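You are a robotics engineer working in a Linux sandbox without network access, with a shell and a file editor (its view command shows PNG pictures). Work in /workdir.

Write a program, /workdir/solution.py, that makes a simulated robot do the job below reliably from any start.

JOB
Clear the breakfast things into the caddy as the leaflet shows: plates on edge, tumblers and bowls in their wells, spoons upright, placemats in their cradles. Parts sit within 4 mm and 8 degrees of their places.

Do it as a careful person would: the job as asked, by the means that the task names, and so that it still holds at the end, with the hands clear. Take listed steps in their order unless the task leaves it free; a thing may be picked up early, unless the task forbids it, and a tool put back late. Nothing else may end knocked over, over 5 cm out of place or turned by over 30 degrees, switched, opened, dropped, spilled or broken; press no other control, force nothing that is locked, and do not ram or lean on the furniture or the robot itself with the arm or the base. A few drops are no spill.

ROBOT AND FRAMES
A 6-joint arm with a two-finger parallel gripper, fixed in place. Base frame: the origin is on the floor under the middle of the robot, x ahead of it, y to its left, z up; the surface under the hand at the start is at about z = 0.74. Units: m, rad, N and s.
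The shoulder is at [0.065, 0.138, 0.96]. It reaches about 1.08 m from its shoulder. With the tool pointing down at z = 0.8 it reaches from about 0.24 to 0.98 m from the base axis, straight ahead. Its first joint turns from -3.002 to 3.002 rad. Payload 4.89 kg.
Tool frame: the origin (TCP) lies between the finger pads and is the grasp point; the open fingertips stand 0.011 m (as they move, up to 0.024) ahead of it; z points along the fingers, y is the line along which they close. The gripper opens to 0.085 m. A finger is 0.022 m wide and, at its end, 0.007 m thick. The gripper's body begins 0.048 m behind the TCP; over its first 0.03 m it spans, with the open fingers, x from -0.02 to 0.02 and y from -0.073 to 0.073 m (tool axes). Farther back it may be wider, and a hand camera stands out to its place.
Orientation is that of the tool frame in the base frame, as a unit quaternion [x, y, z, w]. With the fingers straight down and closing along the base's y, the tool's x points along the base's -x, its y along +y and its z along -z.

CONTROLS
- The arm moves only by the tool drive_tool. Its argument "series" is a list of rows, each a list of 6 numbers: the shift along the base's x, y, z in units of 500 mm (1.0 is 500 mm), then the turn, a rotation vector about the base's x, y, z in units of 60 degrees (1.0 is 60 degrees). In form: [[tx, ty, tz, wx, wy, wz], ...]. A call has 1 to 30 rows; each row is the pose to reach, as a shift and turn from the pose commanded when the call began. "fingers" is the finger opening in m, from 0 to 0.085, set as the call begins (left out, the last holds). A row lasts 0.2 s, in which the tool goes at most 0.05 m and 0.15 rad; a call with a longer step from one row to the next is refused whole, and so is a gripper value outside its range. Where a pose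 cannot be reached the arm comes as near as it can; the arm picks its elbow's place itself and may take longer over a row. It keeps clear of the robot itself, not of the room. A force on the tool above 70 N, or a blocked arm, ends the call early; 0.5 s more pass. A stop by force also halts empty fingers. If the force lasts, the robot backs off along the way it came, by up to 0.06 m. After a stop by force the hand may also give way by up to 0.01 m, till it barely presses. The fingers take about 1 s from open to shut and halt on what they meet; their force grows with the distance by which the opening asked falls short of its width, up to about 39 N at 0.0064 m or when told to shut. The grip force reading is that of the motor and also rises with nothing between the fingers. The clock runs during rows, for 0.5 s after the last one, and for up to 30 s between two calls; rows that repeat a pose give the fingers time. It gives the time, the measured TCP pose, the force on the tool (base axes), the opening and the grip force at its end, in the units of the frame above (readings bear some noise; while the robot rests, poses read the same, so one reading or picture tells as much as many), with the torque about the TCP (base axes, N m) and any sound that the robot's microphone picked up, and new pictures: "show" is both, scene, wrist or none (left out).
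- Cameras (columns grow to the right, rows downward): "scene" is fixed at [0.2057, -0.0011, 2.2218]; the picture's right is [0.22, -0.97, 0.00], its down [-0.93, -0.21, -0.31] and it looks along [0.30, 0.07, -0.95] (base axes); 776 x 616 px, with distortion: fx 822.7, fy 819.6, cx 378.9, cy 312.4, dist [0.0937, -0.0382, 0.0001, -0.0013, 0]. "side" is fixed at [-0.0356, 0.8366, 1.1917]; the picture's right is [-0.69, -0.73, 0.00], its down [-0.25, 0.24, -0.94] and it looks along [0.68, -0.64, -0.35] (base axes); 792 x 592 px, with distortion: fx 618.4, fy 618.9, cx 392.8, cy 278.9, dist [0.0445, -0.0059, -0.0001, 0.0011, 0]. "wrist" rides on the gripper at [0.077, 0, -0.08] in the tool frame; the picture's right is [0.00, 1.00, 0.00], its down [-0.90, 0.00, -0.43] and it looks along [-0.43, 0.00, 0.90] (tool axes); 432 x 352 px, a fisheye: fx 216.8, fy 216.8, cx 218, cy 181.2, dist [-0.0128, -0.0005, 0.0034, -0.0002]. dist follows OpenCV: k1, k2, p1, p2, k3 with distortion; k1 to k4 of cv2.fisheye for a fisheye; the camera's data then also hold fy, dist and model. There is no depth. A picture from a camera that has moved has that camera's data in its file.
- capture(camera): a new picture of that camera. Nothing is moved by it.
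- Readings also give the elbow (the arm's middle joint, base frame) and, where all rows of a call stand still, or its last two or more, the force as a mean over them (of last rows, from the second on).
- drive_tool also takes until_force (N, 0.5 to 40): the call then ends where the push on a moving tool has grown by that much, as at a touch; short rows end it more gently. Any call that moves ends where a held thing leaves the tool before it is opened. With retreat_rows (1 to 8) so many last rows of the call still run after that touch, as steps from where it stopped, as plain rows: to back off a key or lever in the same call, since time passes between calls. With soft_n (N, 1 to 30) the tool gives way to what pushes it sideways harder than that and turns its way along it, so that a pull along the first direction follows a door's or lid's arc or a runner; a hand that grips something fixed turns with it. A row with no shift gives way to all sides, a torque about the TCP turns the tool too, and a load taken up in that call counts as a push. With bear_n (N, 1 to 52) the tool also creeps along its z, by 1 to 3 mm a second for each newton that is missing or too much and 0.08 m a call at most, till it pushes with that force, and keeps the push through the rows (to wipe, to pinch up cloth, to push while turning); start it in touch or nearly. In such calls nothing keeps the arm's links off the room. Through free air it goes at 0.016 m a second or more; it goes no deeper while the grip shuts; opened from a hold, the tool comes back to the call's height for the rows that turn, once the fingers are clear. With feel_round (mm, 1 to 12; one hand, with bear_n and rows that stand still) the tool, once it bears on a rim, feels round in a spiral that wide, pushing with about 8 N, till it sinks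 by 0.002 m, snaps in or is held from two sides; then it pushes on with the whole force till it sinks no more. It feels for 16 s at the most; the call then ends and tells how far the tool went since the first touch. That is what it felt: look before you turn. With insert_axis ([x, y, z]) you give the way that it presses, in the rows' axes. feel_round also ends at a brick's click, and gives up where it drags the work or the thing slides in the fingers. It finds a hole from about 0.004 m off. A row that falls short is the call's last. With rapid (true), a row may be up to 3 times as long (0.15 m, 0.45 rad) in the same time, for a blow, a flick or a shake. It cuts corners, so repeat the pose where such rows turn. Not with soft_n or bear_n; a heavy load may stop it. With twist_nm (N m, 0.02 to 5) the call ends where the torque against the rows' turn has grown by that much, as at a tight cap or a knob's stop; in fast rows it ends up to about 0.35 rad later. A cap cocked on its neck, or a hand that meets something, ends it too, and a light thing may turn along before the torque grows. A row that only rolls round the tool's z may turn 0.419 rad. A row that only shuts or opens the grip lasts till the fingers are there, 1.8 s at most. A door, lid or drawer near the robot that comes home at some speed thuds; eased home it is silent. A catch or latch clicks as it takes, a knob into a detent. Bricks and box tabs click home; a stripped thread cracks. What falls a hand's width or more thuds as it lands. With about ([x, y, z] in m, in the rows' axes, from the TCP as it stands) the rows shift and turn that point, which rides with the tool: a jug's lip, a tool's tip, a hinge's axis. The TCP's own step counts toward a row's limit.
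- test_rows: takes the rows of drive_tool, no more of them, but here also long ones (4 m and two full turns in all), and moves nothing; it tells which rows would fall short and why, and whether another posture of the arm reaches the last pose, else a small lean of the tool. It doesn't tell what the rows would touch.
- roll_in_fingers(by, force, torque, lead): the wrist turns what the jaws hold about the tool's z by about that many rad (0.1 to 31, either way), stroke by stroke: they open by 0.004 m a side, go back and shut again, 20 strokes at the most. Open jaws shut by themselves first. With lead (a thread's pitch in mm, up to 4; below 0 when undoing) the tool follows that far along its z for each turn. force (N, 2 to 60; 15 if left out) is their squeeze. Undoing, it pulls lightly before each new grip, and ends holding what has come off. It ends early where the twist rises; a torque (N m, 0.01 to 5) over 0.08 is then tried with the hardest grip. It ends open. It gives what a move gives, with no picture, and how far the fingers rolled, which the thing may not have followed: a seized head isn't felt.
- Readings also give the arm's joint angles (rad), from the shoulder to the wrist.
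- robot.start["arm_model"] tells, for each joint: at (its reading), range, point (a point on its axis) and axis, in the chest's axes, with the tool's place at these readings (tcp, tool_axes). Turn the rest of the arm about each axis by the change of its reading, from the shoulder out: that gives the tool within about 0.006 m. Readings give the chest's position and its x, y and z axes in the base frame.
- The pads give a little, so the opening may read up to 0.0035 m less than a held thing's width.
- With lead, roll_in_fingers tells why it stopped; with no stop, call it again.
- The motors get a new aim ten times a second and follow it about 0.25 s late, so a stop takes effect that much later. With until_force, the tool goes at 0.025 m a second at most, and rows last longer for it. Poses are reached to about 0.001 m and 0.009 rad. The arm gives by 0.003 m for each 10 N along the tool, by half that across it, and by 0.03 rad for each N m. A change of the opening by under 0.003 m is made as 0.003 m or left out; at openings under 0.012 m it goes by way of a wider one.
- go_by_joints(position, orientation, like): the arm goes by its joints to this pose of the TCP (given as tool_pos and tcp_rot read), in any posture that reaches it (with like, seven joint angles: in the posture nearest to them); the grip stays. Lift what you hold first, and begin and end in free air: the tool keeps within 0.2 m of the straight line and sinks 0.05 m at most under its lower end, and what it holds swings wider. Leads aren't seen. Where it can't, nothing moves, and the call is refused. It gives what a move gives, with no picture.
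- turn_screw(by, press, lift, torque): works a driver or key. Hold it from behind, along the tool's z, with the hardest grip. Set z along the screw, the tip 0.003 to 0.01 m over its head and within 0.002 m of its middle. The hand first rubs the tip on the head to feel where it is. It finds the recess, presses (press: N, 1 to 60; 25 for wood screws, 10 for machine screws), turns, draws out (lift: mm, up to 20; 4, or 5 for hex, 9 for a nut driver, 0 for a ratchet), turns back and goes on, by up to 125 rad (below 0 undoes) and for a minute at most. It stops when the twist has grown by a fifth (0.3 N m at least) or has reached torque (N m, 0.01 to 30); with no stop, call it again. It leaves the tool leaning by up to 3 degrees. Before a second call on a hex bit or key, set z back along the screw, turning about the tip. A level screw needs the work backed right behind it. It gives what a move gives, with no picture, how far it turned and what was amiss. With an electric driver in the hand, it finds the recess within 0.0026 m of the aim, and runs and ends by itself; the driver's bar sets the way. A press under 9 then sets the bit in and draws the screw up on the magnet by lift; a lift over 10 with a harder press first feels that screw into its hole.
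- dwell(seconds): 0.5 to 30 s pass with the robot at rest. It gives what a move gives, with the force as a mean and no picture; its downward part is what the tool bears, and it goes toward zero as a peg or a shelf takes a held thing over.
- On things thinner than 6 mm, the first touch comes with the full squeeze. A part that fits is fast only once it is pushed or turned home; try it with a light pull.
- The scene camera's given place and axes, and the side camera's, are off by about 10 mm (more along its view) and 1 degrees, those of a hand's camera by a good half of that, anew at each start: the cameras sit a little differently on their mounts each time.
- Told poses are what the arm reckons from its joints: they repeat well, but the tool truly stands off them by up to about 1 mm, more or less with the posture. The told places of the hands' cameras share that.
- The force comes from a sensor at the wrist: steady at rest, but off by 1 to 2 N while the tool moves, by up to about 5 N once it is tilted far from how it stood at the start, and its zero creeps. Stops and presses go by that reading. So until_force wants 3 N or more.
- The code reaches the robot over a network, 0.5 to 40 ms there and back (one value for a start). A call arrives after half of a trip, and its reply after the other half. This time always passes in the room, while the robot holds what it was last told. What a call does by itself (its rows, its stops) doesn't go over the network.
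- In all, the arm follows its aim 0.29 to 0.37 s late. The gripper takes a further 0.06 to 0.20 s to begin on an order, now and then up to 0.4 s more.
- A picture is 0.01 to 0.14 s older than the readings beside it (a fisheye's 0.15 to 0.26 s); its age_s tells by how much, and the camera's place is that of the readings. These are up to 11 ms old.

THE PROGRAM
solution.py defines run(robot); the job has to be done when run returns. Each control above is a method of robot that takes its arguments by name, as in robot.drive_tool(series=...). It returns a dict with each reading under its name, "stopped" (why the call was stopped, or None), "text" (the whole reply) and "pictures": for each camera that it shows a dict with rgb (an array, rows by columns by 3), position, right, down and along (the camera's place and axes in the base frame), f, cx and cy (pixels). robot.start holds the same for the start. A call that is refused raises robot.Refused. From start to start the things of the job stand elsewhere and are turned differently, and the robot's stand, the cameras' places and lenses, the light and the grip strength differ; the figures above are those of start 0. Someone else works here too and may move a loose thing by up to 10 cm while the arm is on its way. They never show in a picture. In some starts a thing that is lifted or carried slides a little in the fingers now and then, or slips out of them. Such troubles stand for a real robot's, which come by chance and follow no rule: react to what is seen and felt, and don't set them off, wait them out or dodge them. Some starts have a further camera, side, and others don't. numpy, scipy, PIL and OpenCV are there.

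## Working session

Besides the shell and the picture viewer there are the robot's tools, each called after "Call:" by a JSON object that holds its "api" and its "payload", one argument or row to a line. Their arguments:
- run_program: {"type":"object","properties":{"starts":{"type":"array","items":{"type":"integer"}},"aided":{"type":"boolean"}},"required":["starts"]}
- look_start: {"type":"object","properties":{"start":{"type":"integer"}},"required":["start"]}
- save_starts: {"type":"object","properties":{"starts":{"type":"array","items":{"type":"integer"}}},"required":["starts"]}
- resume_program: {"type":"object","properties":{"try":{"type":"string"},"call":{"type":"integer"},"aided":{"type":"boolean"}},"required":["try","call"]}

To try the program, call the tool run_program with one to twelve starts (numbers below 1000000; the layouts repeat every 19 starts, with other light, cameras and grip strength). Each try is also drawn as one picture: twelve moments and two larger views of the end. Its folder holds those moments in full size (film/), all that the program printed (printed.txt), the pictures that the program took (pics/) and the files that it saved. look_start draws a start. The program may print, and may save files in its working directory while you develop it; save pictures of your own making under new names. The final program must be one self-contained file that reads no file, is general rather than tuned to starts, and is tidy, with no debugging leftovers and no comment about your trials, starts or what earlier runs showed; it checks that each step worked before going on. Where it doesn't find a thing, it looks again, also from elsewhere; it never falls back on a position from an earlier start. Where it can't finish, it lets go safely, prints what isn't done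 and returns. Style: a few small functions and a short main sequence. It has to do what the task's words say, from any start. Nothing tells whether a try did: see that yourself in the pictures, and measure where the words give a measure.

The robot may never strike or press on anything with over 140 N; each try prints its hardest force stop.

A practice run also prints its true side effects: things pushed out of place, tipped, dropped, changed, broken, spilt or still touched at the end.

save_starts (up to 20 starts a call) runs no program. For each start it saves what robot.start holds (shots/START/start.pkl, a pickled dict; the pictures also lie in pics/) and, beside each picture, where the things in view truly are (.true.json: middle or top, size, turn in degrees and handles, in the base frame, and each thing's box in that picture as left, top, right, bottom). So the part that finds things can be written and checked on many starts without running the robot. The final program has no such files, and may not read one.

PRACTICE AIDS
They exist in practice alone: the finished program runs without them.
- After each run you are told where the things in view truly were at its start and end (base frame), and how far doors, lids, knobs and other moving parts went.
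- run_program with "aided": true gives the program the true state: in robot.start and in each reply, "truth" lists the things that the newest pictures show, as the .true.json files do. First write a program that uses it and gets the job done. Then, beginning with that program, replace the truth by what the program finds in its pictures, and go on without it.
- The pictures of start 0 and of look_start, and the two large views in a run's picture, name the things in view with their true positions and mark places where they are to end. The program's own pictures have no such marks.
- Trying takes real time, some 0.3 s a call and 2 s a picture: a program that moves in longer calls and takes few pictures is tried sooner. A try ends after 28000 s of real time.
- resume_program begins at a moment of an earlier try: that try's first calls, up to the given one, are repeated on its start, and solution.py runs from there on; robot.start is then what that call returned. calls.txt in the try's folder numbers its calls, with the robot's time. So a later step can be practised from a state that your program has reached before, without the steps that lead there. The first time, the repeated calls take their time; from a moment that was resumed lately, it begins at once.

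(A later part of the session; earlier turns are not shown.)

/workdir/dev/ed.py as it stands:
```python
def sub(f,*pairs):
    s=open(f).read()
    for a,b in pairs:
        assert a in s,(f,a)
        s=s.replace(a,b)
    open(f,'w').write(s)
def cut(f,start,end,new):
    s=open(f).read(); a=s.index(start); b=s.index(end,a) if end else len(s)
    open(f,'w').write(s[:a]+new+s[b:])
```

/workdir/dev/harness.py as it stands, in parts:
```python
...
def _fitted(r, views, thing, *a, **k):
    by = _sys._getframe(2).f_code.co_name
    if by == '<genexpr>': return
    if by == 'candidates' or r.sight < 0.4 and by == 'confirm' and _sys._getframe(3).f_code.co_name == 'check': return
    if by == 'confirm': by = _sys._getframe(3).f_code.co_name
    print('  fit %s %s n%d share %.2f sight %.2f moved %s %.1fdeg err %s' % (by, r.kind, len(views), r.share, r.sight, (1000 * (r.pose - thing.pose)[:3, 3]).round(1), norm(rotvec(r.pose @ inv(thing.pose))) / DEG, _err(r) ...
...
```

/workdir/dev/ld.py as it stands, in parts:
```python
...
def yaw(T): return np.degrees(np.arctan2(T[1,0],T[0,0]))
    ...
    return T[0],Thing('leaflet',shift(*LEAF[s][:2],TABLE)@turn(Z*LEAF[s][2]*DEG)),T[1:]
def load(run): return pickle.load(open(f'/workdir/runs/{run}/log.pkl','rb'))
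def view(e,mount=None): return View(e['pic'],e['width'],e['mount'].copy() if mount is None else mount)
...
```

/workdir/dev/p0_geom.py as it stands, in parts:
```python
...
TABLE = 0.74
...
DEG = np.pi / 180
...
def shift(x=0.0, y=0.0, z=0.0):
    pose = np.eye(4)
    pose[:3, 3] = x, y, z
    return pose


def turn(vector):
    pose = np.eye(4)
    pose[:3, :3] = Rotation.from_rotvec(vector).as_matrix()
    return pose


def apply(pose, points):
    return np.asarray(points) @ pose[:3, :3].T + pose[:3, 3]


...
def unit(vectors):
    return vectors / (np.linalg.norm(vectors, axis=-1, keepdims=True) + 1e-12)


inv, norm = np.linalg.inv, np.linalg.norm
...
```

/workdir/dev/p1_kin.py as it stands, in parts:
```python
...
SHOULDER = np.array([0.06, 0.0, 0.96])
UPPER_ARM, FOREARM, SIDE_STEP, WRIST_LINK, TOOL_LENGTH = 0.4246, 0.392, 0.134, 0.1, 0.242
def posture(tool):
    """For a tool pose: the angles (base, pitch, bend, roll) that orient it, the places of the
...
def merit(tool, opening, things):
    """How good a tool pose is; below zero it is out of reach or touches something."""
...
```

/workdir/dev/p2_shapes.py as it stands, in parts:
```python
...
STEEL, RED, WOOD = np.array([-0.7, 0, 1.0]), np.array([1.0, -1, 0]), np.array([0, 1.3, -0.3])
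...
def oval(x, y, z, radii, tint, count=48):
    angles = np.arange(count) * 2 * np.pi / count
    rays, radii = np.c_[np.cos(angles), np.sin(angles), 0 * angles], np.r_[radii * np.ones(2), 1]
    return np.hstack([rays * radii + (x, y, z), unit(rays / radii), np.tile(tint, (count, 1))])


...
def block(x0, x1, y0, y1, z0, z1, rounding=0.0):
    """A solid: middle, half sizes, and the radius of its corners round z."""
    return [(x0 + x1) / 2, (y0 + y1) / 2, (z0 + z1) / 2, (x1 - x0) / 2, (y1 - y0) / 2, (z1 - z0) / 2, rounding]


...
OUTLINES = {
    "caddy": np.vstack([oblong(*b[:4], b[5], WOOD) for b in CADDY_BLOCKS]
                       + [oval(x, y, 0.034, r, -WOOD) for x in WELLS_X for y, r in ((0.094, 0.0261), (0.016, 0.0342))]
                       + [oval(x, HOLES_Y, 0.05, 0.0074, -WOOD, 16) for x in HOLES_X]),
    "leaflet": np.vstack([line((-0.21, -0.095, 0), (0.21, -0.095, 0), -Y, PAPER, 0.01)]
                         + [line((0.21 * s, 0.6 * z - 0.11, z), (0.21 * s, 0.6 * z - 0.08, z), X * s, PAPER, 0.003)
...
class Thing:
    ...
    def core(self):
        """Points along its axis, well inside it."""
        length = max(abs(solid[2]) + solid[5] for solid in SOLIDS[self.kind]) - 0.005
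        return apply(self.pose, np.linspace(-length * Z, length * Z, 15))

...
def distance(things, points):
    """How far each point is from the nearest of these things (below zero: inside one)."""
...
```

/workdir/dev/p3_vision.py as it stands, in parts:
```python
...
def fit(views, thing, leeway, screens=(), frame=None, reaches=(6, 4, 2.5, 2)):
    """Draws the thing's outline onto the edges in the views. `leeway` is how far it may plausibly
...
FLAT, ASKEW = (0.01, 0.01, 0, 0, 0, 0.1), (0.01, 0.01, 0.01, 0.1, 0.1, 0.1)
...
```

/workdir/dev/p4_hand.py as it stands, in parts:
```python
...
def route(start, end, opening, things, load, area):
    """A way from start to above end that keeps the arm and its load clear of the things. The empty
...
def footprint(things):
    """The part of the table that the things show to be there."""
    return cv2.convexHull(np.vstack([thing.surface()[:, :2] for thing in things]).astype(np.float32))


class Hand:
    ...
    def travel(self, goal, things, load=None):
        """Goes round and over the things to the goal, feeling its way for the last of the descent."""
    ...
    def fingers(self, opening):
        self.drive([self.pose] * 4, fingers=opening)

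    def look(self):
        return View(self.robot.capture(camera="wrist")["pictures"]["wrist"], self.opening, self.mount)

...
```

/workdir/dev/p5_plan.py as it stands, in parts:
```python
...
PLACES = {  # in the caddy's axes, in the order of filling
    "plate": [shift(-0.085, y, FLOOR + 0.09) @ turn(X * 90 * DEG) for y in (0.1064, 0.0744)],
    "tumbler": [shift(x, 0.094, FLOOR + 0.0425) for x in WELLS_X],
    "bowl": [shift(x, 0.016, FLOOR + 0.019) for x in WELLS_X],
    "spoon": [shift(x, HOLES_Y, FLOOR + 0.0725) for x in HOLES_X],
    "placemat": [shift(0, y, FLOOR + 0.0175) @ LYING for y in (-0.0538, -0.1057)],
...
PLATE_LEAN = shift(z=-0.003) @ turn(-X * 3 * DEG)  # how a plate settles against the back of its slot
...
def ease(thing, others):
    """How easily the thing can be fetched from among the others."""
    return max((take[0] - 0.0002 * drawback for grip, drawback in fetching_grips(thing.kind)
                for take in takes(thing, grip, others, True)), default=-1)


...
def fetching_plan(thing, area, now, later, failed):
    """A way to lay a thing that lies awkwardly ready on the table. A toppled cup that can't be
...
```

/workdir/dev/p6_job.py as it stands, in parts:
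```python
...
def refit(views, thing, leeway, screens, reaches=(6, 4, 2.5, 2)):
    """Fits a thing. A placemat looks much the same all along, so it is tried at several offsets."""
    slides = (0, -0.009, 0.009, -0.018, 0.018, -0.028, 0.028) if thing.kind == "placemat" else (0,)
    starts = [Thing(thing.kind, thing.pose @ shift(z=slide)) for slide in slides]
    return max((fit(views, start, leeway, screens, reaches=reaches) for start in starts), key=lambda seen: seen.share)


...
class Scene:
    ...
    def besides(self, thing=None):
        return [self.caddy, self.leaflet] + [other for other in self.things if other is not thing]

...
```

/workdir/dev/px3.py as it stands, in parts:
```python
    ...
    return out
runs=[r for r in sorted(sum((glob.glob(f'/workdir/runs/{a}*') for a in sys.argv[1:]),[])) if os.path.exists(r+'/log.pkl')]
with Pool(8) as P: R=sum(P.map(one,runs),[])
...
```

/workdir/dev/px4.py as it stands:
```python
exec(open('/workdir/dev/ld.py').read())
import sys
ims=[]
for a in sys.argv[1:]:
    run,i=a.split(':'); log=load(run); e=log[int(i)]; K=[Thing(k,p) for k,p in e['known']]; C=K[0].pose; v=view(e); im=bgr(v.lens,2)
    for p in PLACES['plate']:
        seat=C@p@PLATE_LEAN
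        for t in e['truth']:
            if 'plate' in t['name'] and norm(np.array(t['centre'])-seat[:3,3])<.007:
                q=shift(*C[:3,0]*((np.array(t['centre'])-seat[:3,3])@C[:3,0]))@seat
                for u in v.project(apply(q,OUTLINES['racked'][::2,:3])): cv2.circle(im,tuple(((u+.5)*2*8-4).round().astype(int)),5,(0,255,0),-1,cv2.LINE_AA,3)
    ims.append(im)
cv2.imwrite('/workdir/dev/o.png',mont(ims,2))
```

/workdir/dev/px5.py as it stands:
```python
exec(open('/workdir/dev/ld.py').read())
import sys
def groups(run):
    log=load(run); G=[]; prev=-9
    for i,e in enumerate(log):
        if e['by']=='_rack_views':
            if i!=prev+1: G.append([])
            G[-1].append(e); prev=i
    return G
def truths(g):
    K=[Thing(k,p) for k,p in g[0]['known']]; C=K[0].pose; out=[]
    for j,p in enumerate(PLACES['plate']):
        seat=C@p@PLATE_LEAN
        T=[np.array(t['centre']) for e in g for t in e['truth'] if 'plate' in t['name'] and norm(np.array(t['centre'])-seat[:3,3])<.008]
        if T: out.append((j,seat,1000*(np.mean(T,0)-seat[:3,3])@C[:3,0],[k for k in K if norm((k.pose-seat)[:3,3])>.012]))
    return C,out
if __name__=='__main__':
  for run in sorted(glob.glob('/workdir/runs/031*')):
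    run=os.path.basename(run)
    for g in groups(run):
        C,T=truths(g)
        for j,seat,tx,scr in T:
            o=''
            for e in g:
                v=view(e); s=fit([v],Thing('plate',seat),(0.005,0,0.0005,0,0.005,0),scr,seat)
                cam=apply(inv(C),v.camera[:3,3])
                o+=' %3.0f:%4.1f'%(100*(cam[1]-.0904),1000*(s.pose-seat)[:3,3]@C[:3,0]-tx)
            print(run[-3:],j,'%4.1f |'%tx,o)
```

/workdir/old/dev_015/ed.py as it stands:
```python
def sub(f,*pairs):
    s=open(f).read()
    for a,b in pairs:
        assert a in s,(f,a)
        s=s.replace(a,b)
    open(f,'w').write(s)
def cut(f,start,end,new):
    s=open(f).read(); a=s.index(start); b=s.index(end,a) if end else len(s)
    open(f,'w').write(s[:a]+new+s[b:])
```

```bash
cd /workdir && grep -h "gauge_plates" runs/033_start220/trace.txt; python3 - <<'EOF'
exec(open('/workdir/dev/ld.py').read())
log=load('033_start209')
print([t for e in log for t in e['truth'] if t['name']=='leaflet'][0])
for i,e in enumerate(log):
    if 36<=i<=52: print(i,e['n'],e['by'],np.round(e['tool_pos'],3).tolist())
for r in ('033_start209','033_start217','033_start220','033_start222','033_start224','033_start226','031_start193'):
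    L=load(r); t=[t for e in L for t in e['truth'] if t['name']=='leaflet'][0]; k=L[-1]['known'][1][1]
    V=[view(e,L[-1]['mount'].copy()) for e in L[:10]]
    s=fit(V,Thing('leaflet',k),FLAT,[Thing(*L[-1]['known'][0])])
    T=shift(*t['centre'][:2],TABLE)@turn(Z*t['yaw']*DEG)
    print(r,'search',1000*(inv(T)@k)[:2,3],round(yaw(inv(T)@k),1),'fit',1000*(inv(T)@s.pose)[:2,3],round(yaw(inv(T)@s.pose),1),round(s.share,2),t['size'])
EOF
grep -n leaflet dev/p[0-6]_*.py | cut -c1-170
```

```text
  fit gauge_plates plate n2 share 0.27 sight 1.71 moved [0.3 2.  0. ] 0.0deg err [-0.5 -0.4 -0.8]
  fit gauge_plates plate n2 share 0.12 sight 1.65 moved [0.1 0.5 0. ] 0.0deg err [ 0.6  0.1 -0.8]
  fit gauge_plates plate n2 share 0.12 sight 1.65 moved [ 0.1 -0.2  0. ] 0.0deg err [ 0.6  0.8 -0.8]
  fit gauge_plates plate n2 share 0.13 sight 1.72 moved [0.2 1.5 0. ] 0.0deg err [ 1.2 -0.7 -0.8]
  fit gauge_plates plate n2 share 0.13 sight 1.39 moved [0.2 1.  0. ] 0.0deg err [ 1.2 -0.2 -0.8]
  fit gauge_plates plate n2 share 0.18 sight 1.79 moved [-0.1  1.  -0. ] 0.1deg err [ 1.5 -1.2 -0.8]
  fit gauge_plates plate n2 share 0.13 sight 1.42 moved [0.1 1.2 0. ] 0.0deg err [ 0.7 -0.7 -0.8]
  fit gauge_plates plate n2 share 0.15 sight 1.79 moved [ 0.1 -1.2  0. ] 0.1deg err [ 0.8 -0.3 -0.8]
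{'name': 'leaflet', 'centre': [0.998, 0.002, 0.873], 'size': [0.42, 0.193, 0.265], 'yaw': -85.0, 'tilt': 0, 'foot_top_z': [0.74, 1.005]}
36 126 transfer [0.492, 0.086, 0.873]
37 131 grasp [0.889, 0.413, 0.848]
38 136 check_grip [0.918, 0.413, 0.795]
39 138 check_grip [0.574, 0.163, 0.832]
40 143 transfer [0.562, 0.179, 0.836]
41 148 grasp [0.734, -0.141, 0.85]
42 153 check_grip [0.734, -0.14, 0.791]
43 156 check_grip [0.499, 0.163, 0.829]
44 161 transfer [0.5, 0.165, 0.84]
45 166 grasp [0.826, -0.264, 0.82]
46 171 check_grip [0.836, -0.221, 0.778]
47 178 tour [0.849, -0.087, 0.999]
48 180 tour [0.808, -0.057, 0.999]
49 182 tour [0.697, -0.082, 0.972]
50 184 tour [0.813, -0.134, 0.999]
51 190 grasp [0.792, -0.184, 0.82]
52 195 check_grip [0.798, -0.138, 0.778]
033_start209 search [ 3.98 -0.35] -0.0 fit [-1.58 -0.56] -0.4 0.75 [0.42, 0.193, 0.265]
033_start217 search [ 2.26 -4.89] -1.0 fit [ 0.33 -1.11] -0.4 0.81 [0.42, 0.193, 0.265]
033_start220 search [-0.67 -2.13] -1.0 fit [-0.71 -0.5 ] -0.5 0.76 [0.42, 0.193, 0.265]
033_start222 search [0.89 2.05] -1.0 fit [-1.28  2.33] -0.5 0.86 [0.42, 0.193, 0.265]
033_start224 search [ 3. -5.] -1.0 fit [-2.53 -0.27] -0.1 0.8 [0.42, 0.193, 0.265]
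033_start226 search [ 0.89 -3.03] 0.0 fit [-0.36 -0.9 ] -0.6 0.8 [0.42, 0.193, 0.265]
031_start193 search [-1.73  3.16] -0.0 fit [-0.81 -0.53] 0.2 0.87 [0.42, 0.193, 0.265]
dev/p0_geom.py:1:"""Clears the breakfast things into the caddy in the leaflet's order: plates, tumblers, bowls,
dev/p2_shapes.py:3:# the table, with x to the right and y to the back as in the leaflet's view from above.
dev/p2_shapes.py:65:    "leaflet": np.vstack([line((-0.21, -0.095, 0), (0.21, -0.095, 0), -Y, PAPER, 0.01)]
dev/p2_shapes.py:88:    "leaflet": [block(-0.215, 0.215, -0.1 + 0.6 * z, 0.1, z, z + 0.03) for z in np.arange(0, 0.26, 0.03)],
dev/p2_shapes.py:95:RESTING = {"caddy": shift(), "leaflet": shift(), "plate": shift(z=0.01), "tumbler": shift(z=0.0425),
dev/p3_vision.py:144:YAWS = {"caddy": range(0, 360, 3), "leaflet": range(-130, -49, 3), "spoon": range(0, 360, 5),
dev/p3_vision.py:158:    count, cell = (160, 0.004) if aspect in ("caddy", "leaflet") else (40, 0.003)
dev/p6_job.py:51:    def __init__(self, caddy, leaflet):
dev/p6_job.py:52:        self.caddy, self.leaflet, self.things = caddy, leaflet, []
dev/p6_job.py:59:        return [self.caddy, self.leaflet] + [other for other in self.things if other is not thing]
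dev/p6_job.py:95:                elif score > 0.25 and distance([self.leaflet], pose[None, :3, 3])[0] > 0:
dev/p6_job.py:132:    """Finds the caddy and the leaflet, fits the camera's mount on the caddy, then finds the things."""
dev/p6_job.py:136:        caddy, leaflet = find_caddy(views, (4, 3)), Thing("leaflet", search_table(views, "leaflet")[0][1])
dev/p6_job.py:137:        views += hand.tour(around(caddy.pose[:3, 3], 0.27), [leaflet])
dev/p6_job.py:141:            scene = Scene(caddy, leaflet)
dev/p6_job.py:281:    """Pinches a standing spoon by its bowl and sets it upright, turned the way the leaflet shows.
dev/p6_job.py:314:        later = [scene.caddy, scene.leaflet] + [thing for thing in scene.things if thing.kind in ORDER[rank + 1:]]
```

```bash
cd /workdir && python3 - <<'EOF'
exec(open('/workdir/dev/ld.py').read())
for r in ('033_start220','033_start209'):
    T=open(f'runs/{r}/trace.txt').read().split('\n')
    print(r,[T[i-1].strip() for i,l in enumerate(T) if 'gauge_plates' in l and 'pic' in T[i-1]])
    if r.endswith('209'): print('\n'.join(l[:150] for l in T[144:156]))
EOF
python3 dev/px4.py 033_start220:19 033_start220:-1 031_start198:15 033_start209:54
```

```text
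033_start220 ['[pic 21 call 56 tour]', '[pic 26 call 75 tour]', '[pic 28 call 79 tour]', '[pic 35 call 104 tour]', '[pic 41 call 131 tour]', '[pic 98 call 387 tour]']
033_start209 ['[pic 15 call 45 tour]', '[pic 20 call 64 tour]', '[pic 22 call 68 tour]', '[pic 28 call 92 tour]', '[pic 80 call 310 tour]', '[pic 86 call 323 tour]', '[pic 92 call 336 tour]']
    [pic 51 call 190 grasp]
  fit grasp spoon n1 share 0.90 sight 0.93 moved [ 0.5 -0.3  0. ] 0.2deg err [-0.4 -0.7  0. ]
    [pic 52 call 195 check_grip]
  fit check_grip spoon n1 share 0.84 sight 0.40 moved [-0.3 -1.1  0. ] 0.2deg err [ 0.2 -0.  -0.9]
    [call 196] stopped in row 13: the held thing left the tool; the commanded pose is F=[-0.8, 0.3, 0.3] w=0.0
Looking again: stopped in row 13: the held thing left the tool; the commanded pose is now the measured one
    [pic 53 call 202 tour]
    [pic 54 call 204 tour]
    [pic 55 call 206 tour]
    [pic 56 call 208 tour]
  fit update caddy n2 share 0.70 sight 0.47 moved [ 0.4 -0.   0. ] 0.0deg err [ 1.1 -0.4  0. ]
  fit update plate n4 share 0.45 sight 2.24 moved [-3.3  3.1  0.1] 0.0deg err [ 2.5 -2.7 -1. ]
```

View /workdir/dev/o.png

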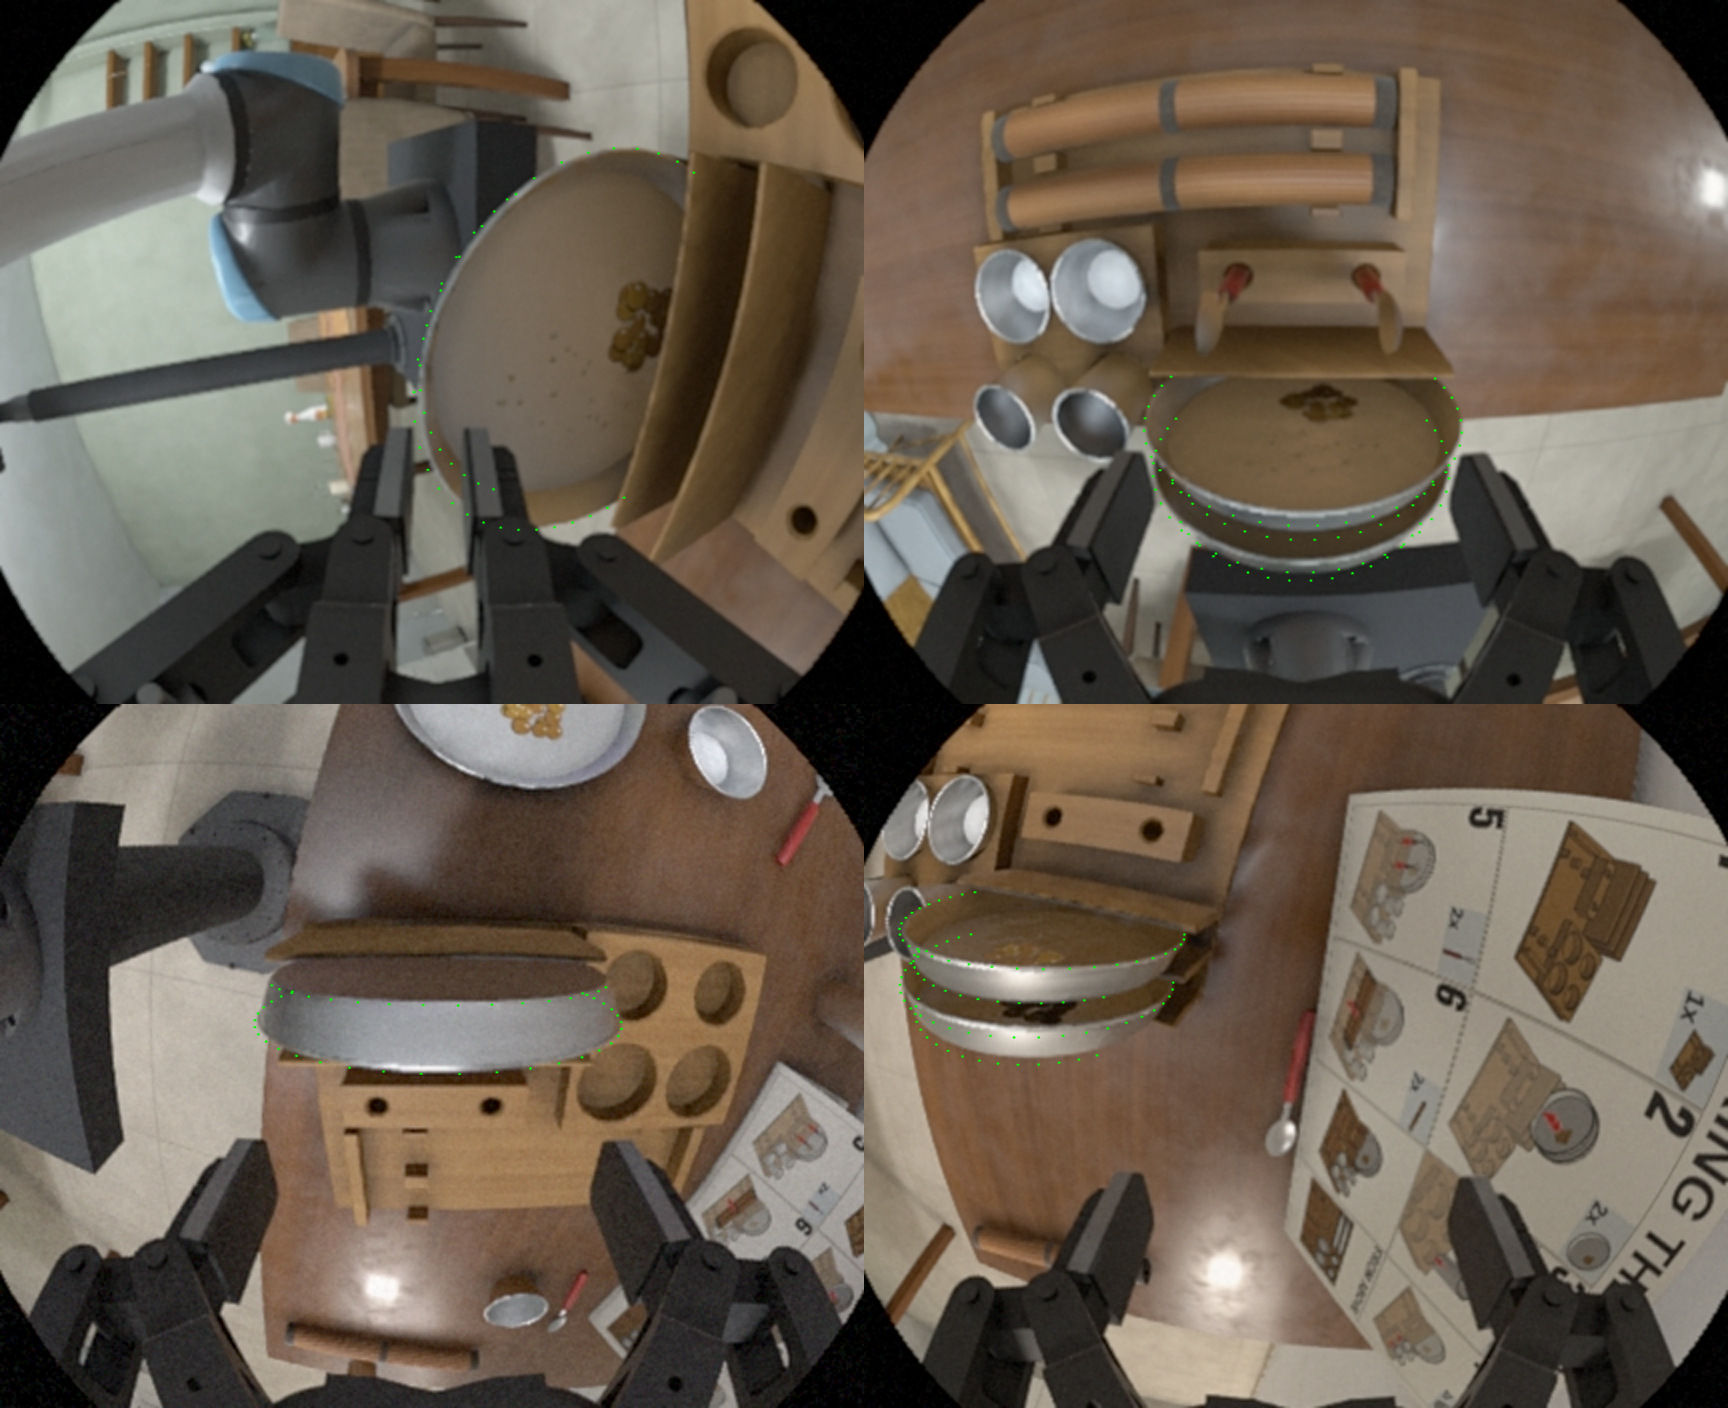

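```bash
cd /workdir && cat > dev/px7.py <<'EOF'
__name__='x'
exec(open('/workdir/dev/px5.py').read())
cases=[]
for run in sorted(glob.glob('/workdir/runs/031*')):
    for g in groups(os.path.basename(run)): cases.append((run[-3:],g[-3:-1]))
for run in sorted(glob.glob('/workdir/runs/033*')):
    log=load(os.path.basename(run)); T=open(run+'/trace.txt').read().split('\n')
    for i,l in enumerate(T):
        if 'gauge_plates' in l and '[pic' in T[i-1]:
            n=int(T[i-1].split()[1]); cases.append((run[-3:],log[n-1:n+1]))
data=[]
for name,g in cases:
    C,T=truths(g); V=[view(e) for e in g]
    data+=[(name,V,C,*t) for t in T]
print(len(data))
def outline(inner=None,back=(-0.01,0.082),rim=0.09):
    parts=[np.roll(oval(0,0,0.0095,rim,STEEL,96),5,0)[:59]]
    if inner: parts.append(np.roll(oval(0,0,0.0095,inner,-STEEL,96),5,0)[:59])
    if back: parts.append([[*row[:3],*-unit(row[3:6]+2.5*Z),*STEEL] for row in oval(0,0,back[0],back[1],STEEL,96)[8:41]])
    return np.vstack(parts)
for label,o in [('now',outline()),('noback',outline(back=None)),('back.079',outline(back=(-.01,.079))),('back-.007',outline(back=(-.007,.082))),
    ('in.089',outline(.089)),('in.088',outline(.088)),('in.087',outline(.087)),('in.088 back.079',outline(.088,(-.01,.079))),('in.088 noback',outline(.088,None)),('in.088 rim.091 back.079',outline(.088,(-.01,.079),.091))]:
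    OUTLINES['racked']=o; E=[];S=[];Yy=[]
    for name,V,C,j,seat,tx,scr in data:
        for d in (-2.5,2.5):
            st=Thing('plate',seat@shift((tx+d)/1000))
            s=fit(V,st,ALONG_SLOT,scr,st.pose); E.append(1000*(s.pose-seat)[:3,3]@C[:3,0]-tx); S.append(s.share); Yy.append(1000*(s.pose-seat)[:3,3]@C[:3,1])
    E=np.array(E); print('%-26s rms %.2f max %.2f spread %.2f share min %.2f mean %.2f  Y %.2f'%(label,np.sqrt((E**2).mean()),abs(E).max(),np.abs(E[::2]-E[1::2]).mean(),min(S),np.mean(S),np.mean(Yy)),flush=True)
EOF
OMP_NUM_THREADS=1 python3 dev/px7.py
```

```text
68
now                        rms 0.97 max 3.27 spread 0.41 share min 0.12 mean 0.41  Y -0.61
noback                     rms 1.04 max 2.31 spread 0.21 share min 0.13 mean 0.34  Y 0.12
back.079                   rms 1.04 max 3.11 spread 0.19 share min 0.18 mean 0.47  Y 0.54
back-.007                  rms 0.87 max 2.14 spread 0.15 share min 0.14 mean 0.48  Y 0.28
in.089                     rms 0.98 max 2.62 spread 0.33 share min 0.12 mean 0.51  Y -1.34
in.088                     rms 0.87 max 2.32 spread 0.07 share min 0.15 mean 0.55  Y -0.93
in.087                     rms 0.90 max 1.96 spread 0.12 share min 0.18 mean 0.55  Y -0.24
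in.088 back.079            rms 0.97 max 2.56 spread 0.10 share min 0.22 mean 0.52  Y -0.48
in.088 noback              rms 0.97 max 2.31 spread 0.09 share min 0.19 mean 0.54  Y -0.58
in.088 rim.091 back.079    rms 1.06 max 2.57 spread 0.15 share min 0.24 mean 0.52  Y -0.65
```

```bash
cd /workdir && python3 - <<'EOF'
s=open('dev/px7.py').read(); s=s[:s.index('for label,o in')]
exec(s)
O=[outline(),outline(.088),outline(.0875,(-.007,.082))]
for name,V,C,j,seat,tx,scr in data[26:]:
    o=''
    for ol in O:
        OUTLINES['racked']=ol
        for vs in (V,V[:1],V[1:]):
            s=fit(vs,Thing('plate',seat),ALONG_SLOT,scr,seat); o+=' %4.1f'%(1000*(s.pose-seat)[:3,3]@C[:3,0]-tx)
        o+=' (%.2f) |'%s.share
    cad=fit(V,Thing('caddy',C),FLAT,scr+[Thing('plate',seat)])
    print(name,j,'%4.1f'%tx,o,'caddy %.1f'%(1000*(apply(inv(C),apply(cad.pose,(-.085,.09,0)))[0]+.085)))
EOF
```

```text
68
209 0  0.5  -1.2 -1.3 -0.5 (0.31) |  0.8  0.8  1.0 (0.39) |  0.9  0.4  0.6 (0.54) | caddy 0.0
209 0  0.5  -0.9 -1.0 -1.0 (0.31) |  1.0  1.3  0.7 (0.40) |  0.8  0.6  0.3 (0.57) | caddy 0.0
209 0  0.5  -0.9 -1.8 -0.7 (0.40) | -0.2 -1.6 -0.4 (0.35) |  0.2 -0.9 -0.0 (0.52) | caddy -0.0
209 1  0.2   0.0  0.0 -0.3 (0.70) |  0.1  0.1  0.2 (0.81) | -0.1 -0.0 -0.3 (0.82) | caddy -0.0
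209 0  0.2   0.1 -1.6  0.3 (0.34) |  0.4 -1.3  0.4 (0.33) |  0.7  0.7  0.4 (0.47) | caddy 0.2
209 1 -0.1   0.2  0.2 -0.2 (0.65) |  0.4  0.4  0.3 (0.78) |  0.0  0.1 -0.1 (0.80) | caddy 0.2
209 0  0.3   0.4 -2.0  0.7 (0.30) |  0.3 -2.0  0.6 (0.29) |  0.6 -1.0  0.4 (0.45) | caddy 0.2
209 1 -0.0   0.1 -0.1  0.1 (0.65) |  0.2 -0.0  0.5 (0.75) | -0.0 -0.1  0.1 (0.78) | caddy 0.2
209 0  0.5   0.3 -2.5  0.4 (0.37) |  0.7  2.8  0.3 (0.35) |  0.7  2.1  0.3 (0.50) | caddy 0.4
209 1  0.1   0.2  0.3 -0.4 (0.70) |  0.1  0.2  0.1 (0.80) | -0.0  0.1 -0.3 (0.84) | caddy 0.4
217 0 -0.2  -0.6 -0.7 -0.4 (0.19) | -0.9 -1.0 -0.7 (0.45) | -1.1 -1.3 -0.8 (0.47) | caddy -0.2
217 0 -0.2  -0.6 -0.7 -0.5 (0.22) | -0.7 -0.7 -0.8 (0.44) | -0.9 -1.0 -0.8 (0.47) | caddy -0.1
217 0 -0.2  -0.9 -1.1 -1.1 (0.48) | -1.0 -0.9 -1.0 (0.62) | -1.0 -1.1 -1.0 (0.67) | caddy -0.4
217 1  1.0  -0.3 -0.3 -0.2 (0.57) | -0.4 -0.3 -0.5 (0.68) | -0.6 -0.5 -0.6 (0.70) | caddy -0.4
217 0  0.2  -0.8 -0.9 -0.9 (0.47) | -1.0 -1.0 -0.9 (0.63) | -1.1 -1.2 -0.9 (0.67) | caddy 0.6
217 1  1.4  -0.2 -0.2  0.0 (0.56) | -0.3 -0.3 -0.3 (0.69) | -0.4 -0.5 -0.3 (0.71) | caddy 0.6
220 0  1.6   0.4  0.5  0.2 (0.30) |  0.3  0.4  0.0 (0.57) | -0.2 -0.3 -0.2 (0.60) | caddy 0.2
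220 0  0.6  -0.1 -2.8  0.6 (0.19) | -0.1 -1.6  0.1 (0.33) | -0.3 -1.8  0.0 (0.35) | caddy 0.2
220 0  0.6  -0.8 -3.3 -0.1 (0.22) | -0.8 -1.4 -0.7 (0.31) | -0.5 -1.4 -0.6 (0.34) | caddy 0.6
220 0  0.8   0.7 -3.9  0.6 (0.20) | -0.9 -2.2 -0.6 (0.30) | -0.6 -2.2 -0.4 (0.36) | caddy 0.3
220 0  0.8   0.2 -3.6  0.3 (0.21) | -0.1 -2.5  0.1 (0.24) | -0.2 -0.9  0.2 (0.27) | caddy 0.4
220 1 -0.1   1.1  1.1  1.4 (0.31) | -1.0 -1.0 -2.2 (0.21) | -0.7 -1.0 -2.1 (0.24) | caddy 0.4
220 0  0.5   0.7 -3.0  0.4 (0.20) |  0.0 -2.3 -0.1 (0.24) | -0.1 -0.9  0.1 (0.33) | caddy 0.4
220 1 -0.5  -0.2  0.3 -0.5 (0.17) | -0.7 -1.4 -1.9 (0.21) | -0.9 -1.0 -1.6 (0.34) | caddy 0.4
222 0  1.0  -1.0 -0.5 -1.0 (0.53) | -0.7 -0.7 -0.7 (0.65) | -0.8 -0.9 -0.8 (0.67) | caddy 0.2
222 0  1.0  -1.2 -0.4 -1.3 (0.52) | -0.8 -0.6 -0.8 (0.65) | -0.8 -0.6 -0.9 (0.67) | caddy 0.2
222 0  0.7  -1.0 -0.1 -1.2 (0.54) | -0.7 -0.3 -1.0 (0.65) | -0.8 -0.3 -1.0 (0.67) | caddy -0.2
222 0  0.7  -0.9 -0.8 -0.7 (0.57) | -0.6 -0.8 -0.6 (0.72) | -0.7 -0.8 -0.6 (0.73) | caddy -0.1
222 1  1.7  -1.3 -1.4 -0.5 (0.61) | -1.1 -1.1 -0.9 (0.66) | -1.1 -1.2 -0.9 (0.65) | caddy -0.1
222 0  0.9  -0.9 -0.1 -1.0 (0.57) | -0.6 -0.4 -0.7 (0.73) | -0.8 -0.6 -0.9 (0.74) | caddy 0.3
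222 1  1.8  -1.2 -1.2 -0.8 (0.65) | -1.0 -1.0 -1.1 (0.68) | -0.9 -0.9 -0.8 (0.69) | caddy 0.3
222 0  0.7  -1.0 -0.2 -1.3 (0.56) | -0.6 -0.3 -0.8 (0.70) | -0.8 -0.3 -1.0 (0.74) | caddy 0.0
222 1  1.7  -1.2 -1.2 -1.1 (0.65) | -1.0 -1.0 -1.1 (0.65) | -0.9 -1.0 -0.9 (0.65) | caddy 0.0
224 0  3.1  -0.8 -1.4 -0.6 (0.33) | -1.6 -1.7 -1.4 (0.49) | -1.7 -1.6 -1.9 (0.51) | caddy 0.3
224 0  1.0  -1.5 -2.1 -0.7 (0.36) | -1.9 -2.3 -1.6 (0.49) | -2.1 -2.2 -1.9 (0.52) | caddy 0.1
224 0  1.0  -1.5 -1.5 -1.6 (0.37) | -1.7 -1.7 -1.7 (0.49) | -1.9 -1.8 -2.1 (0.53) | caddy 0.1
224 0  1.0  -1.3 -1.6 -0.4 (0.38) | -1.5 -1.6 -1.4 (0.54) | -1.7 -1.7 -1.8 (0.57) | caddy 0.5
224 1  2.5  -2.0 -2.0 -1.8 (0.55) | -1.9 -1.9 -1.5 (0.59) | -1.5 -1.7 -1.2 (0.60) | caddy 0.5
224 0  1.0  -1.6 -0.6 -2.0 (0.46) | -2.0 -2.0 -1.9 (0.61) | -2.2 -2.1 -2.3 (0.62) | caddy 0.4
224 1  2.5  -2.5 -2.3 -2.6 (0.61) | -2.3 -2.0 -2.5 (0.63) | -2.0 -1.9 -2.1 (0.65) | caddy 0.4
224 0  1.1  -0.8 -0.5 -1.3 (0.45) | -1.6 -1.6 -1.4 (0.60) | -1.9 -2.2 -1.7 (0.64) | caddy 0.7
224 1  2.6  -2.3 -2.4 -2.0 (0.56) | -2.2 -2.2 -1.9 (0.62) | -1.8 -2.0 -1.4 (0.62) | caddy 0.7
```

```bash
cd /workdir && python3 - <<'EOF'
s=open('dev/px7.py').read(); s=s[:s.index('data=[]')]+s[s.index('def outline'):s.index('for label,o in')]
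exec(s)
data=[]
for name,g in cases:
    C,T=truths(g); V=[view(e) for e in g]
    c=[t for e in g for t in e['truth'] if 'caddy' in t['name']][-1]['centre']
    off=1000*(np.r_[c[:2],TABLE]-C[:3,3])@C[:3,0]
    cad=fit(V,Thing('caddy',C),FLAT,[Thing(k,p) for k,p in g[0]['known']])
    dc=1000*(apply(inv(C),apply(cad.pose,(-.085,.09,0)))[0]+.085)
    data+=[(name,V,C,*t,off,dc) for t in T]
import collections
for label,o in [('now',outline()),('back-.007',outline(back=(-.007,.082))),('in.088',outline(.088)),('in.0875 back-.007',outline(.0875,(-.007,.082))),('in.087 back-.007',outline(.087,(-.007,.082)))]:
    OUTLINES['racked']=o; E=[];D=[];S=[];P=collections.defaultdict(list)
    for name,V,C,j,seat,tx,scr,off,dc in data:
        for d in (-2.5,2.5):
            st=Thing('plate',seat@shift((tx+d)/1000))
            s=fit(V,st,ALONG_SLOT,scr,st.pose); E.append(1000*(s.pose-seat)[:3,3]@C[:3,0]-tx+off); D.append(dc); S.append(s.share); P[name].append(E[-1])
    E=np.array(E); D=np.array(D); print('%-20s rms %.2f max %.2f | rel. to caddy fit rms %.2f max %.2f | spread %.2f share min %.2f'%(label,np.sqrt((E**2).mean()),abs(E).max(),np.sqrt(((E-D)**2).mean()),abs(E-D).max(),np.abs(E[::2]-E[1::2]).mean(),min(S)),{k:round(float(np.mean(v)),1) for k,v in P.items()},flush=True)
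EOF
```

```text
now                  rms 0.88 max 2.89 | rel. to caddy fit rms 0.89 max 3.30 | spread 0.41 share min 0.12 {'193': 0.5, '198': 0.4, '201': 0.5, '203': 0.1, '207': -0.8, '209': -1.1, '217': -0.1, '220': 0.1, '222': -0.4, '224': 0.4}
back-.007            rms 0.73 max 2.08 | rel. to caddy fit rms 0.75 max 2.09 | spread 0.15 share min 0.14 {'193': 0.4, '198': 0.3, '201': 0.3, '203': 0.2, '207': -0.8, '209': -1.3, '217': -0.3, '220': 0.3, '222': -0.2, '224': 0.1}
in.088               rms 0.51 max 1.37 | rel. to caddy fit rms 0.59 max 1.77 | spread 0.07 share min 0.15 {'193': 0.4, '198': 0.2, '201': 0.4, '203': 0.1, '207': -0.8, '209': -0.6, '217': -0.3, '220': -0.3, '222': -0.1, '224': 0.1}
in.0875 back-.007    rms 0.49 max 1.17 | rel. to caddy fit rms 0.56 max 1.40 | spread 0.04 share min 0.19 {'193': 0.4, '198': 0.0, '201': 0.3, '203': 0.2, '207': -0.7, '209': -0.6, '217': -0.4, '220': -0.2, '222': -0.1, '224': 0.1}
in.087 back-.007     rms 0.56 max 1.47 | rel. to caddy fit rms 0.62 max 1.70 | spread 0.06 share min 0.20 {'193': 0.5, '198': -0.0, '201': 0.3, '203': 0.2, '207': -0.7, '209': -0.7, '217': -0.5, '220': -0.5, '222': -0.1, '224': 0.2}
```

```bash
cd /workdir && cat > dev/px8.py <<'EOF'
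s=open('/workdir/dev/px7.py').read(); exec(open('/workdir/dev/ld.py').read()); exec(s[s.index('def outline'):s.index('for label,o in')])
import collections,sys
O={'old':outline(),'new':outline(.0875,(-.007,.082))}; R=collections.defaultdict(list)
for run in sorted(sum((glob.glob(f'/workdir/runs/{a}*') for a in sys.argv[1:]),[])):
    if not os.path.exists(run+'/log.pkl'): continue
    log=load(os.path.basename(run)); i=0; G=[]
    while i<len(log):
        if log[i]['by']=='tour' and log[i]['known'] and all(e['by']=='tour' for e in log[i:i+4]) and len(log[i:i+4])==4: G.append(('tour',log[i:i+4])); i+=4
        else:
            if log[i]['by']=='transfer' and log[i]['width']<.016: G.append(('close',log[i:i+1]))
            i+=1
    G.append(('tour',[dict(e,known=log[10]['known'],mount=log[10]['mount']) for e in log[6:10]]))
    for kind,g in G[-14:]:
        K=[Thing(k,p) for k,p in g[0]['known']]; C=K[0].pose
        for j,p in enumerate(PLACES['plate']):
            seat=C@p@PLATE_LEAN; V=[v for v in map(view,g) if norm((v.camera-seat)[:3,3])<.42]
            if not V: continue
            there=any('plate' in t['name'] and norm(np.array(t['centre'])-seat[:3,3])<.008 for e in g for t in e['truth'])
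            scr=[k for k in K if norm((k.pose-seat)[:3,3])>.012]
            for name,o in O.items():
                OUTLINES['racked']=o
                s=fit(V,Thing('plate',seat),ALONG_SLOT,scr,seat); q=refit(V,Thing('plate',seat),FLAT,scr,(4,3,2))
                if s.sight>.4: R[(kind,there,name)].append((s.share,q.share*min(q.sight/1.5,1)))
for k,v in sorted(R.items()):
    v=np.array(v); print(k,len(v),'confirm',np.percentile(v[:,0],[0,5,50,95,100]),'candidate',np.percentile(v[:,1],[0,5,50,95,100]))
EOF
OMP_NUM_THREADS=1 timeout 570 python3 dev/px8.py 014 015 020 028 031 033
```

```text
('close', False, 'new') 36 confirm [0.03 0.03 0.07 0.12 0.12] candidate [0.   0.01 0.03 0.04 0.04]
('close', False, 'old') 36 confirm [0.01 0.02 0.04 0.09 0.14] candidate [0.   0.   0.02 0.04 0.05]
('close', True, 'new') 86 confirm [0.16 0.3  0.59 0.81 0.85] candidate [0.18 0.2  0.26 0.34 0.35]
('close', True, 'old') 86 confirm [0.14 0.21 0.4  0.67 0.77] candidate [0.11 0.12 0.2  0.3  0.32]
('tour', False, 'new') 75 confirm [0.02 0.03 0.07 0.14 0.17] candidate [0.02 0.03 0.08 0.14 0.17]
('tour', False, 'old') 75 confirm [0.01 0.02 0.07 0.16 0.2 ] candidate [0.02 0.03 0.08 0.15 0.21]
('tour', True, 'new') 151 confirm [0.14 0.29 0.47 0.65 0.75] candidate [0.17 0.2  0.44 0.58 0.76]
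('tour', True, 'old') 151 confirm [0.12 0.25 0.47 0.71 0.9 ] candidate [0.14 0.21 0.44 0.6  0.71]
```

```bash
cd /workdir/dev && cat >> ed.py <<'EOF'
def anywhere(*pairs):
    import glob
    for a,b in pairs:
        hits=[f for f in sorted(glob.glob('/workdir/dev/p[0-6]_*.py')) if a in open(f).read()]
        assert len(hits)==1,(hits,a)
        sub(hits[0],(a,b))
EOF
python3 - <<'EOF'
exec(open('ed.py').read())
anywhere(
('from itertools import islice, product','from itertools import islice, pairwise, product'),
('''    "racked": np.vstack([np.roll(oval(0, 0, 0.0095, 0.09, STEEL, 96), 5, 0)[:59],  # rim, and back edge of the wall
                         [[*row[:3], *-unit(row[3:6] + 2.5 * Z), *STEEL]
                          for row in oval(0, 0, -0.01, 0.082, STEEL, 96)[8:41]]]),
''','''    "racked": np.vstack([*[np.roll(oval(0, 0, 0.0095, radius, tint, 96), 5, 0)[:59]  # both edges of the rim
                           for radius, tint in ((0.09, STEEL), (0.0875, -STEEL))],
                         [[*row[:3], *-unit(row[3:6] + 2.5 * Z), *STEEL]  # the back edge of the wall
                          for row in oval(0, 0, -0.007, 0.082, STEEL, 96)[8:41]]]),
'''),
('''[block(-0.215, 0.215, -0.1 + 0.6 * z, 0.1, z, z + 0.03) for z in np.arange(0, 0.26, 0.03)],''',
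 '''[block(-0.215, 0.215, 0.6 * z[0] - 0.097, 0.1, *z) for z in pairwise(np.linspace(0, 0.52, 17) ** 2)],'''),
('scene = Scene(caddy, leaflet)','scene = Scene(caddy, fit(views, leaflet, FLAT, [caddy]))'),
('''ALONG_SLOT = (0.005, 0, 0.0005, 0, 0.005, 0)  # a racked plate can only roll
''',''),
('''def confirm(views, thing, screens):''','''def fit_racked(views, plate, screens):
    """Fits a racked plate, which can only roll along its slot."""
    seen = fit(views, plate, (0.005, 0, 0.0005, 0, 0.005, 0), screens, plate.pose)
    seen.pose = plate.pose @ shift((inv(plate.pose) @ seen.pose)[0, 3])
    return seen


def confirm(views, thing, screens):'''),
('seen = fit(views, thing, ALONG_SLOT, screens, thing.pose)','seen = fit_racked(views, thing, screens)'),
('seen = fit(views, plate, ALONG_SLOT, scene.besides(plate), plate.pose)','seen = fit_racked(views, plate, scene.besides(plate))'),
('''    return next((pose for pose in nearer if posture(pose)[2] > -0.002), tool)''',
 '''    return next((pose for pose in nearer if norm(posture(pose)[1][2] - SHOULDER) < REACH + 0.002), tool)'''),
('''0.4246, 0.392, 0.134, 0.1, 0.242
''','''0.4246, 0.392, 0.134, 0.1, 0.242
REACH = UPPER_ARM + FOREARM - 0.012  # of the forearm's end
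'''),
('min(UPPER_ARM + FOREARM - 0.012 - stretch, stretch - 0.17,','min(REACH - stretch, stretch - 0.17,'),
('''    ways = []
    for bow, wave, delay in bends:''','''    ways, least_spare = [], min(posture(start)[2], posture(end)[2], 0) - 0.015
    for bow, wave, delay in bends:'''),
('if min(posture(pose)[2] for pose in path) > -0.015:','if min(posture(pose)[2] for pose in path) > least_spare:'),
('''        for pose in map(within_reach, poses):
            if merit(pose, 0.085, things) > 0 and route(self.pose, pose, self.opening, things, None, self.area):
                self.travel(pose, things)
                if self.opening < 0.083:
                    self.fingers(0.085)
                views.append(self.look())
        return views
''','''        for pose in [pose for pose in map(within_reach, poses) if merit(pose, 0.085, things) > 0]:
            try:
                self.travel(pose, things)
            except Setback as setback:
                print(f"One view is left out: {setback}")
                continue
            if self.opening < 0.083:
                self.fingers(0.085)
            views.append(self.look())
        return views
'''))
EOF
cat t2.py; cat > t24.py <<'EOF'
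exec(open('/workdir/dev/ld.py').read())
log=load('033_start209'); e=log[57]; K=[Thing(k,p) for k,p in log[62]['known']]
print([(k.kind,k.pose[:3,3].round(3).tolist()) for k in K if k.kind in('spoon',)])
V=[view(x,log[-1]['mount'].copy()) for x in log[:10]]; K[1]=fit(V,K[1],FLAT,[K[0]])
K=[Thing(k,p) for k,p in log[-1]['known']][:1]+[K[1]]+[Thing(k,p) for k,p in log[-1]['known']][2:]
sp=[k for k in K if k.kind=='spoon' and k.resting][0]; O=[k for k in K if k is not sp and k.kind!='placemat']
print('gap',distance([K[1]],sp.core()).round(4)*1000)
area=footprint([Thing(k,p) for k,p in log[10]['known']])
for d in (0.003,0,-0.002,-0.004,-0.006):
    s=Thing('spoon',shift(*-d*K[1].pose[:3,1])@sp.pose); t=time.time()
    plan=fetching_plan(s,area,O,O,[])
    print(d,ease(s,O),None if plan is None else (plan[1],(s.pose@plan[0]@plan[2])[:3,2].round(2),plan[3][:3,3]),round(time.time()-t,1))
EOF
OMP_NUM_THREADS=1 python3 t24.py
```

```text
exec(open('/workdir/dev/ld.py').read())
import sys
def desc(plan,t):
    spin,op,grip,goal=plan; T=t.pose@spin@grip
    if t.kind=='spoon':
        g=LYING@grip; return 'l%d r%d s%d'%(np.degrees(np.arcsin(g[0,2]/np.hypot(g[0,2],g[2,2]))),np.degrees(np.arcsin(g[2,1])),np.degrees(norm(rotvec(spin))))
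    return 'l%d'%round(np.degrees(np.arccos(np.clip(-T[2,2],-1,1))))+('n' if op<WIDE[t.kind] else '')
class H: pass
for s in map(int,sys.argv[1:]):
    caddy,leaf,things=layout(s); o=f'{s}: '; hand=H(); hand.area=footprint(things+[caddy,leaf]); T0=time.time()
    sc=Scene(caddy,leaf); sc.things=things
    def transfer(hand,scene,t,spin,op,grip,goal):
        global o
        oth=scene.besides(t); g=min(clearance(balls(backed(t.pose@spin@grip,b),op),oth) for b in (0,.02,.045,.07)); g2=clearance(balls(shift(z=.005)@goal@grip,NARROW[t.kind]),oth)
        fetch=goal[2,3]<TABLE+RESTING[t.kind][2,3]+.002
        o+=' %s%s[%s%s]'%('F' if fetch else '',t.kind[:2] if t.kind!='placemat' else 'ma',desc((spin,op,grip,goal),t),' g%d/%d'%(min(g,.099)*1000,min(g2,.099)*1000) if min(g,g2)<.006 else '')
        if os.environ.get('ROUTE'):
            ld=Thing(t.kind,inv(grip)); p=route(shift(z=.011)@t.pose@spin@grip,shift(z=HOVER[t.kind])@goal@grip,WIDTH[t.kind],oth,ld,hand.area)
            if p is None: o+='NOROUTE'
        t.pose=goal@PLATE_LEAN if t.kind=='plate' else goal
    def square(hand,scene,sp,seat): sp.pose=seat
    fetch_awkward(hand,sc); o+=' |'
    for kind,pl in sc.unfilled(1):
        for _ in range(4):
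            if fill(hand,sc,kind,pl,1): break
    print(o,'UNFILLED' if sc.unfilled(1) else '','%.0fs'%(time.time()-T0),flush=True)
[('spoon', [0.892, -0.04, 0.746])]
gap [ 8.6  9.   9.5  9.9 10.3 10.7 11.2 11.6 12.  12.5 12.9 13.3 13.7 14.2 14.6]
0.003 -0.004934456095127061 (0.022, array([ 0.28,  0.01, -0.96]), array([ 0.84, -0.12,  0.75])) 3.9
0 -0.01699218833924807 (0.02, array([ 0.25,  0.35, -0.9 ]), array([ 0.84, -0.12,  0.75])) 3.4
-0.002 -1 None 10.1
-0.004 -1 None 10.6
-0.006 -1 None 10.2
```

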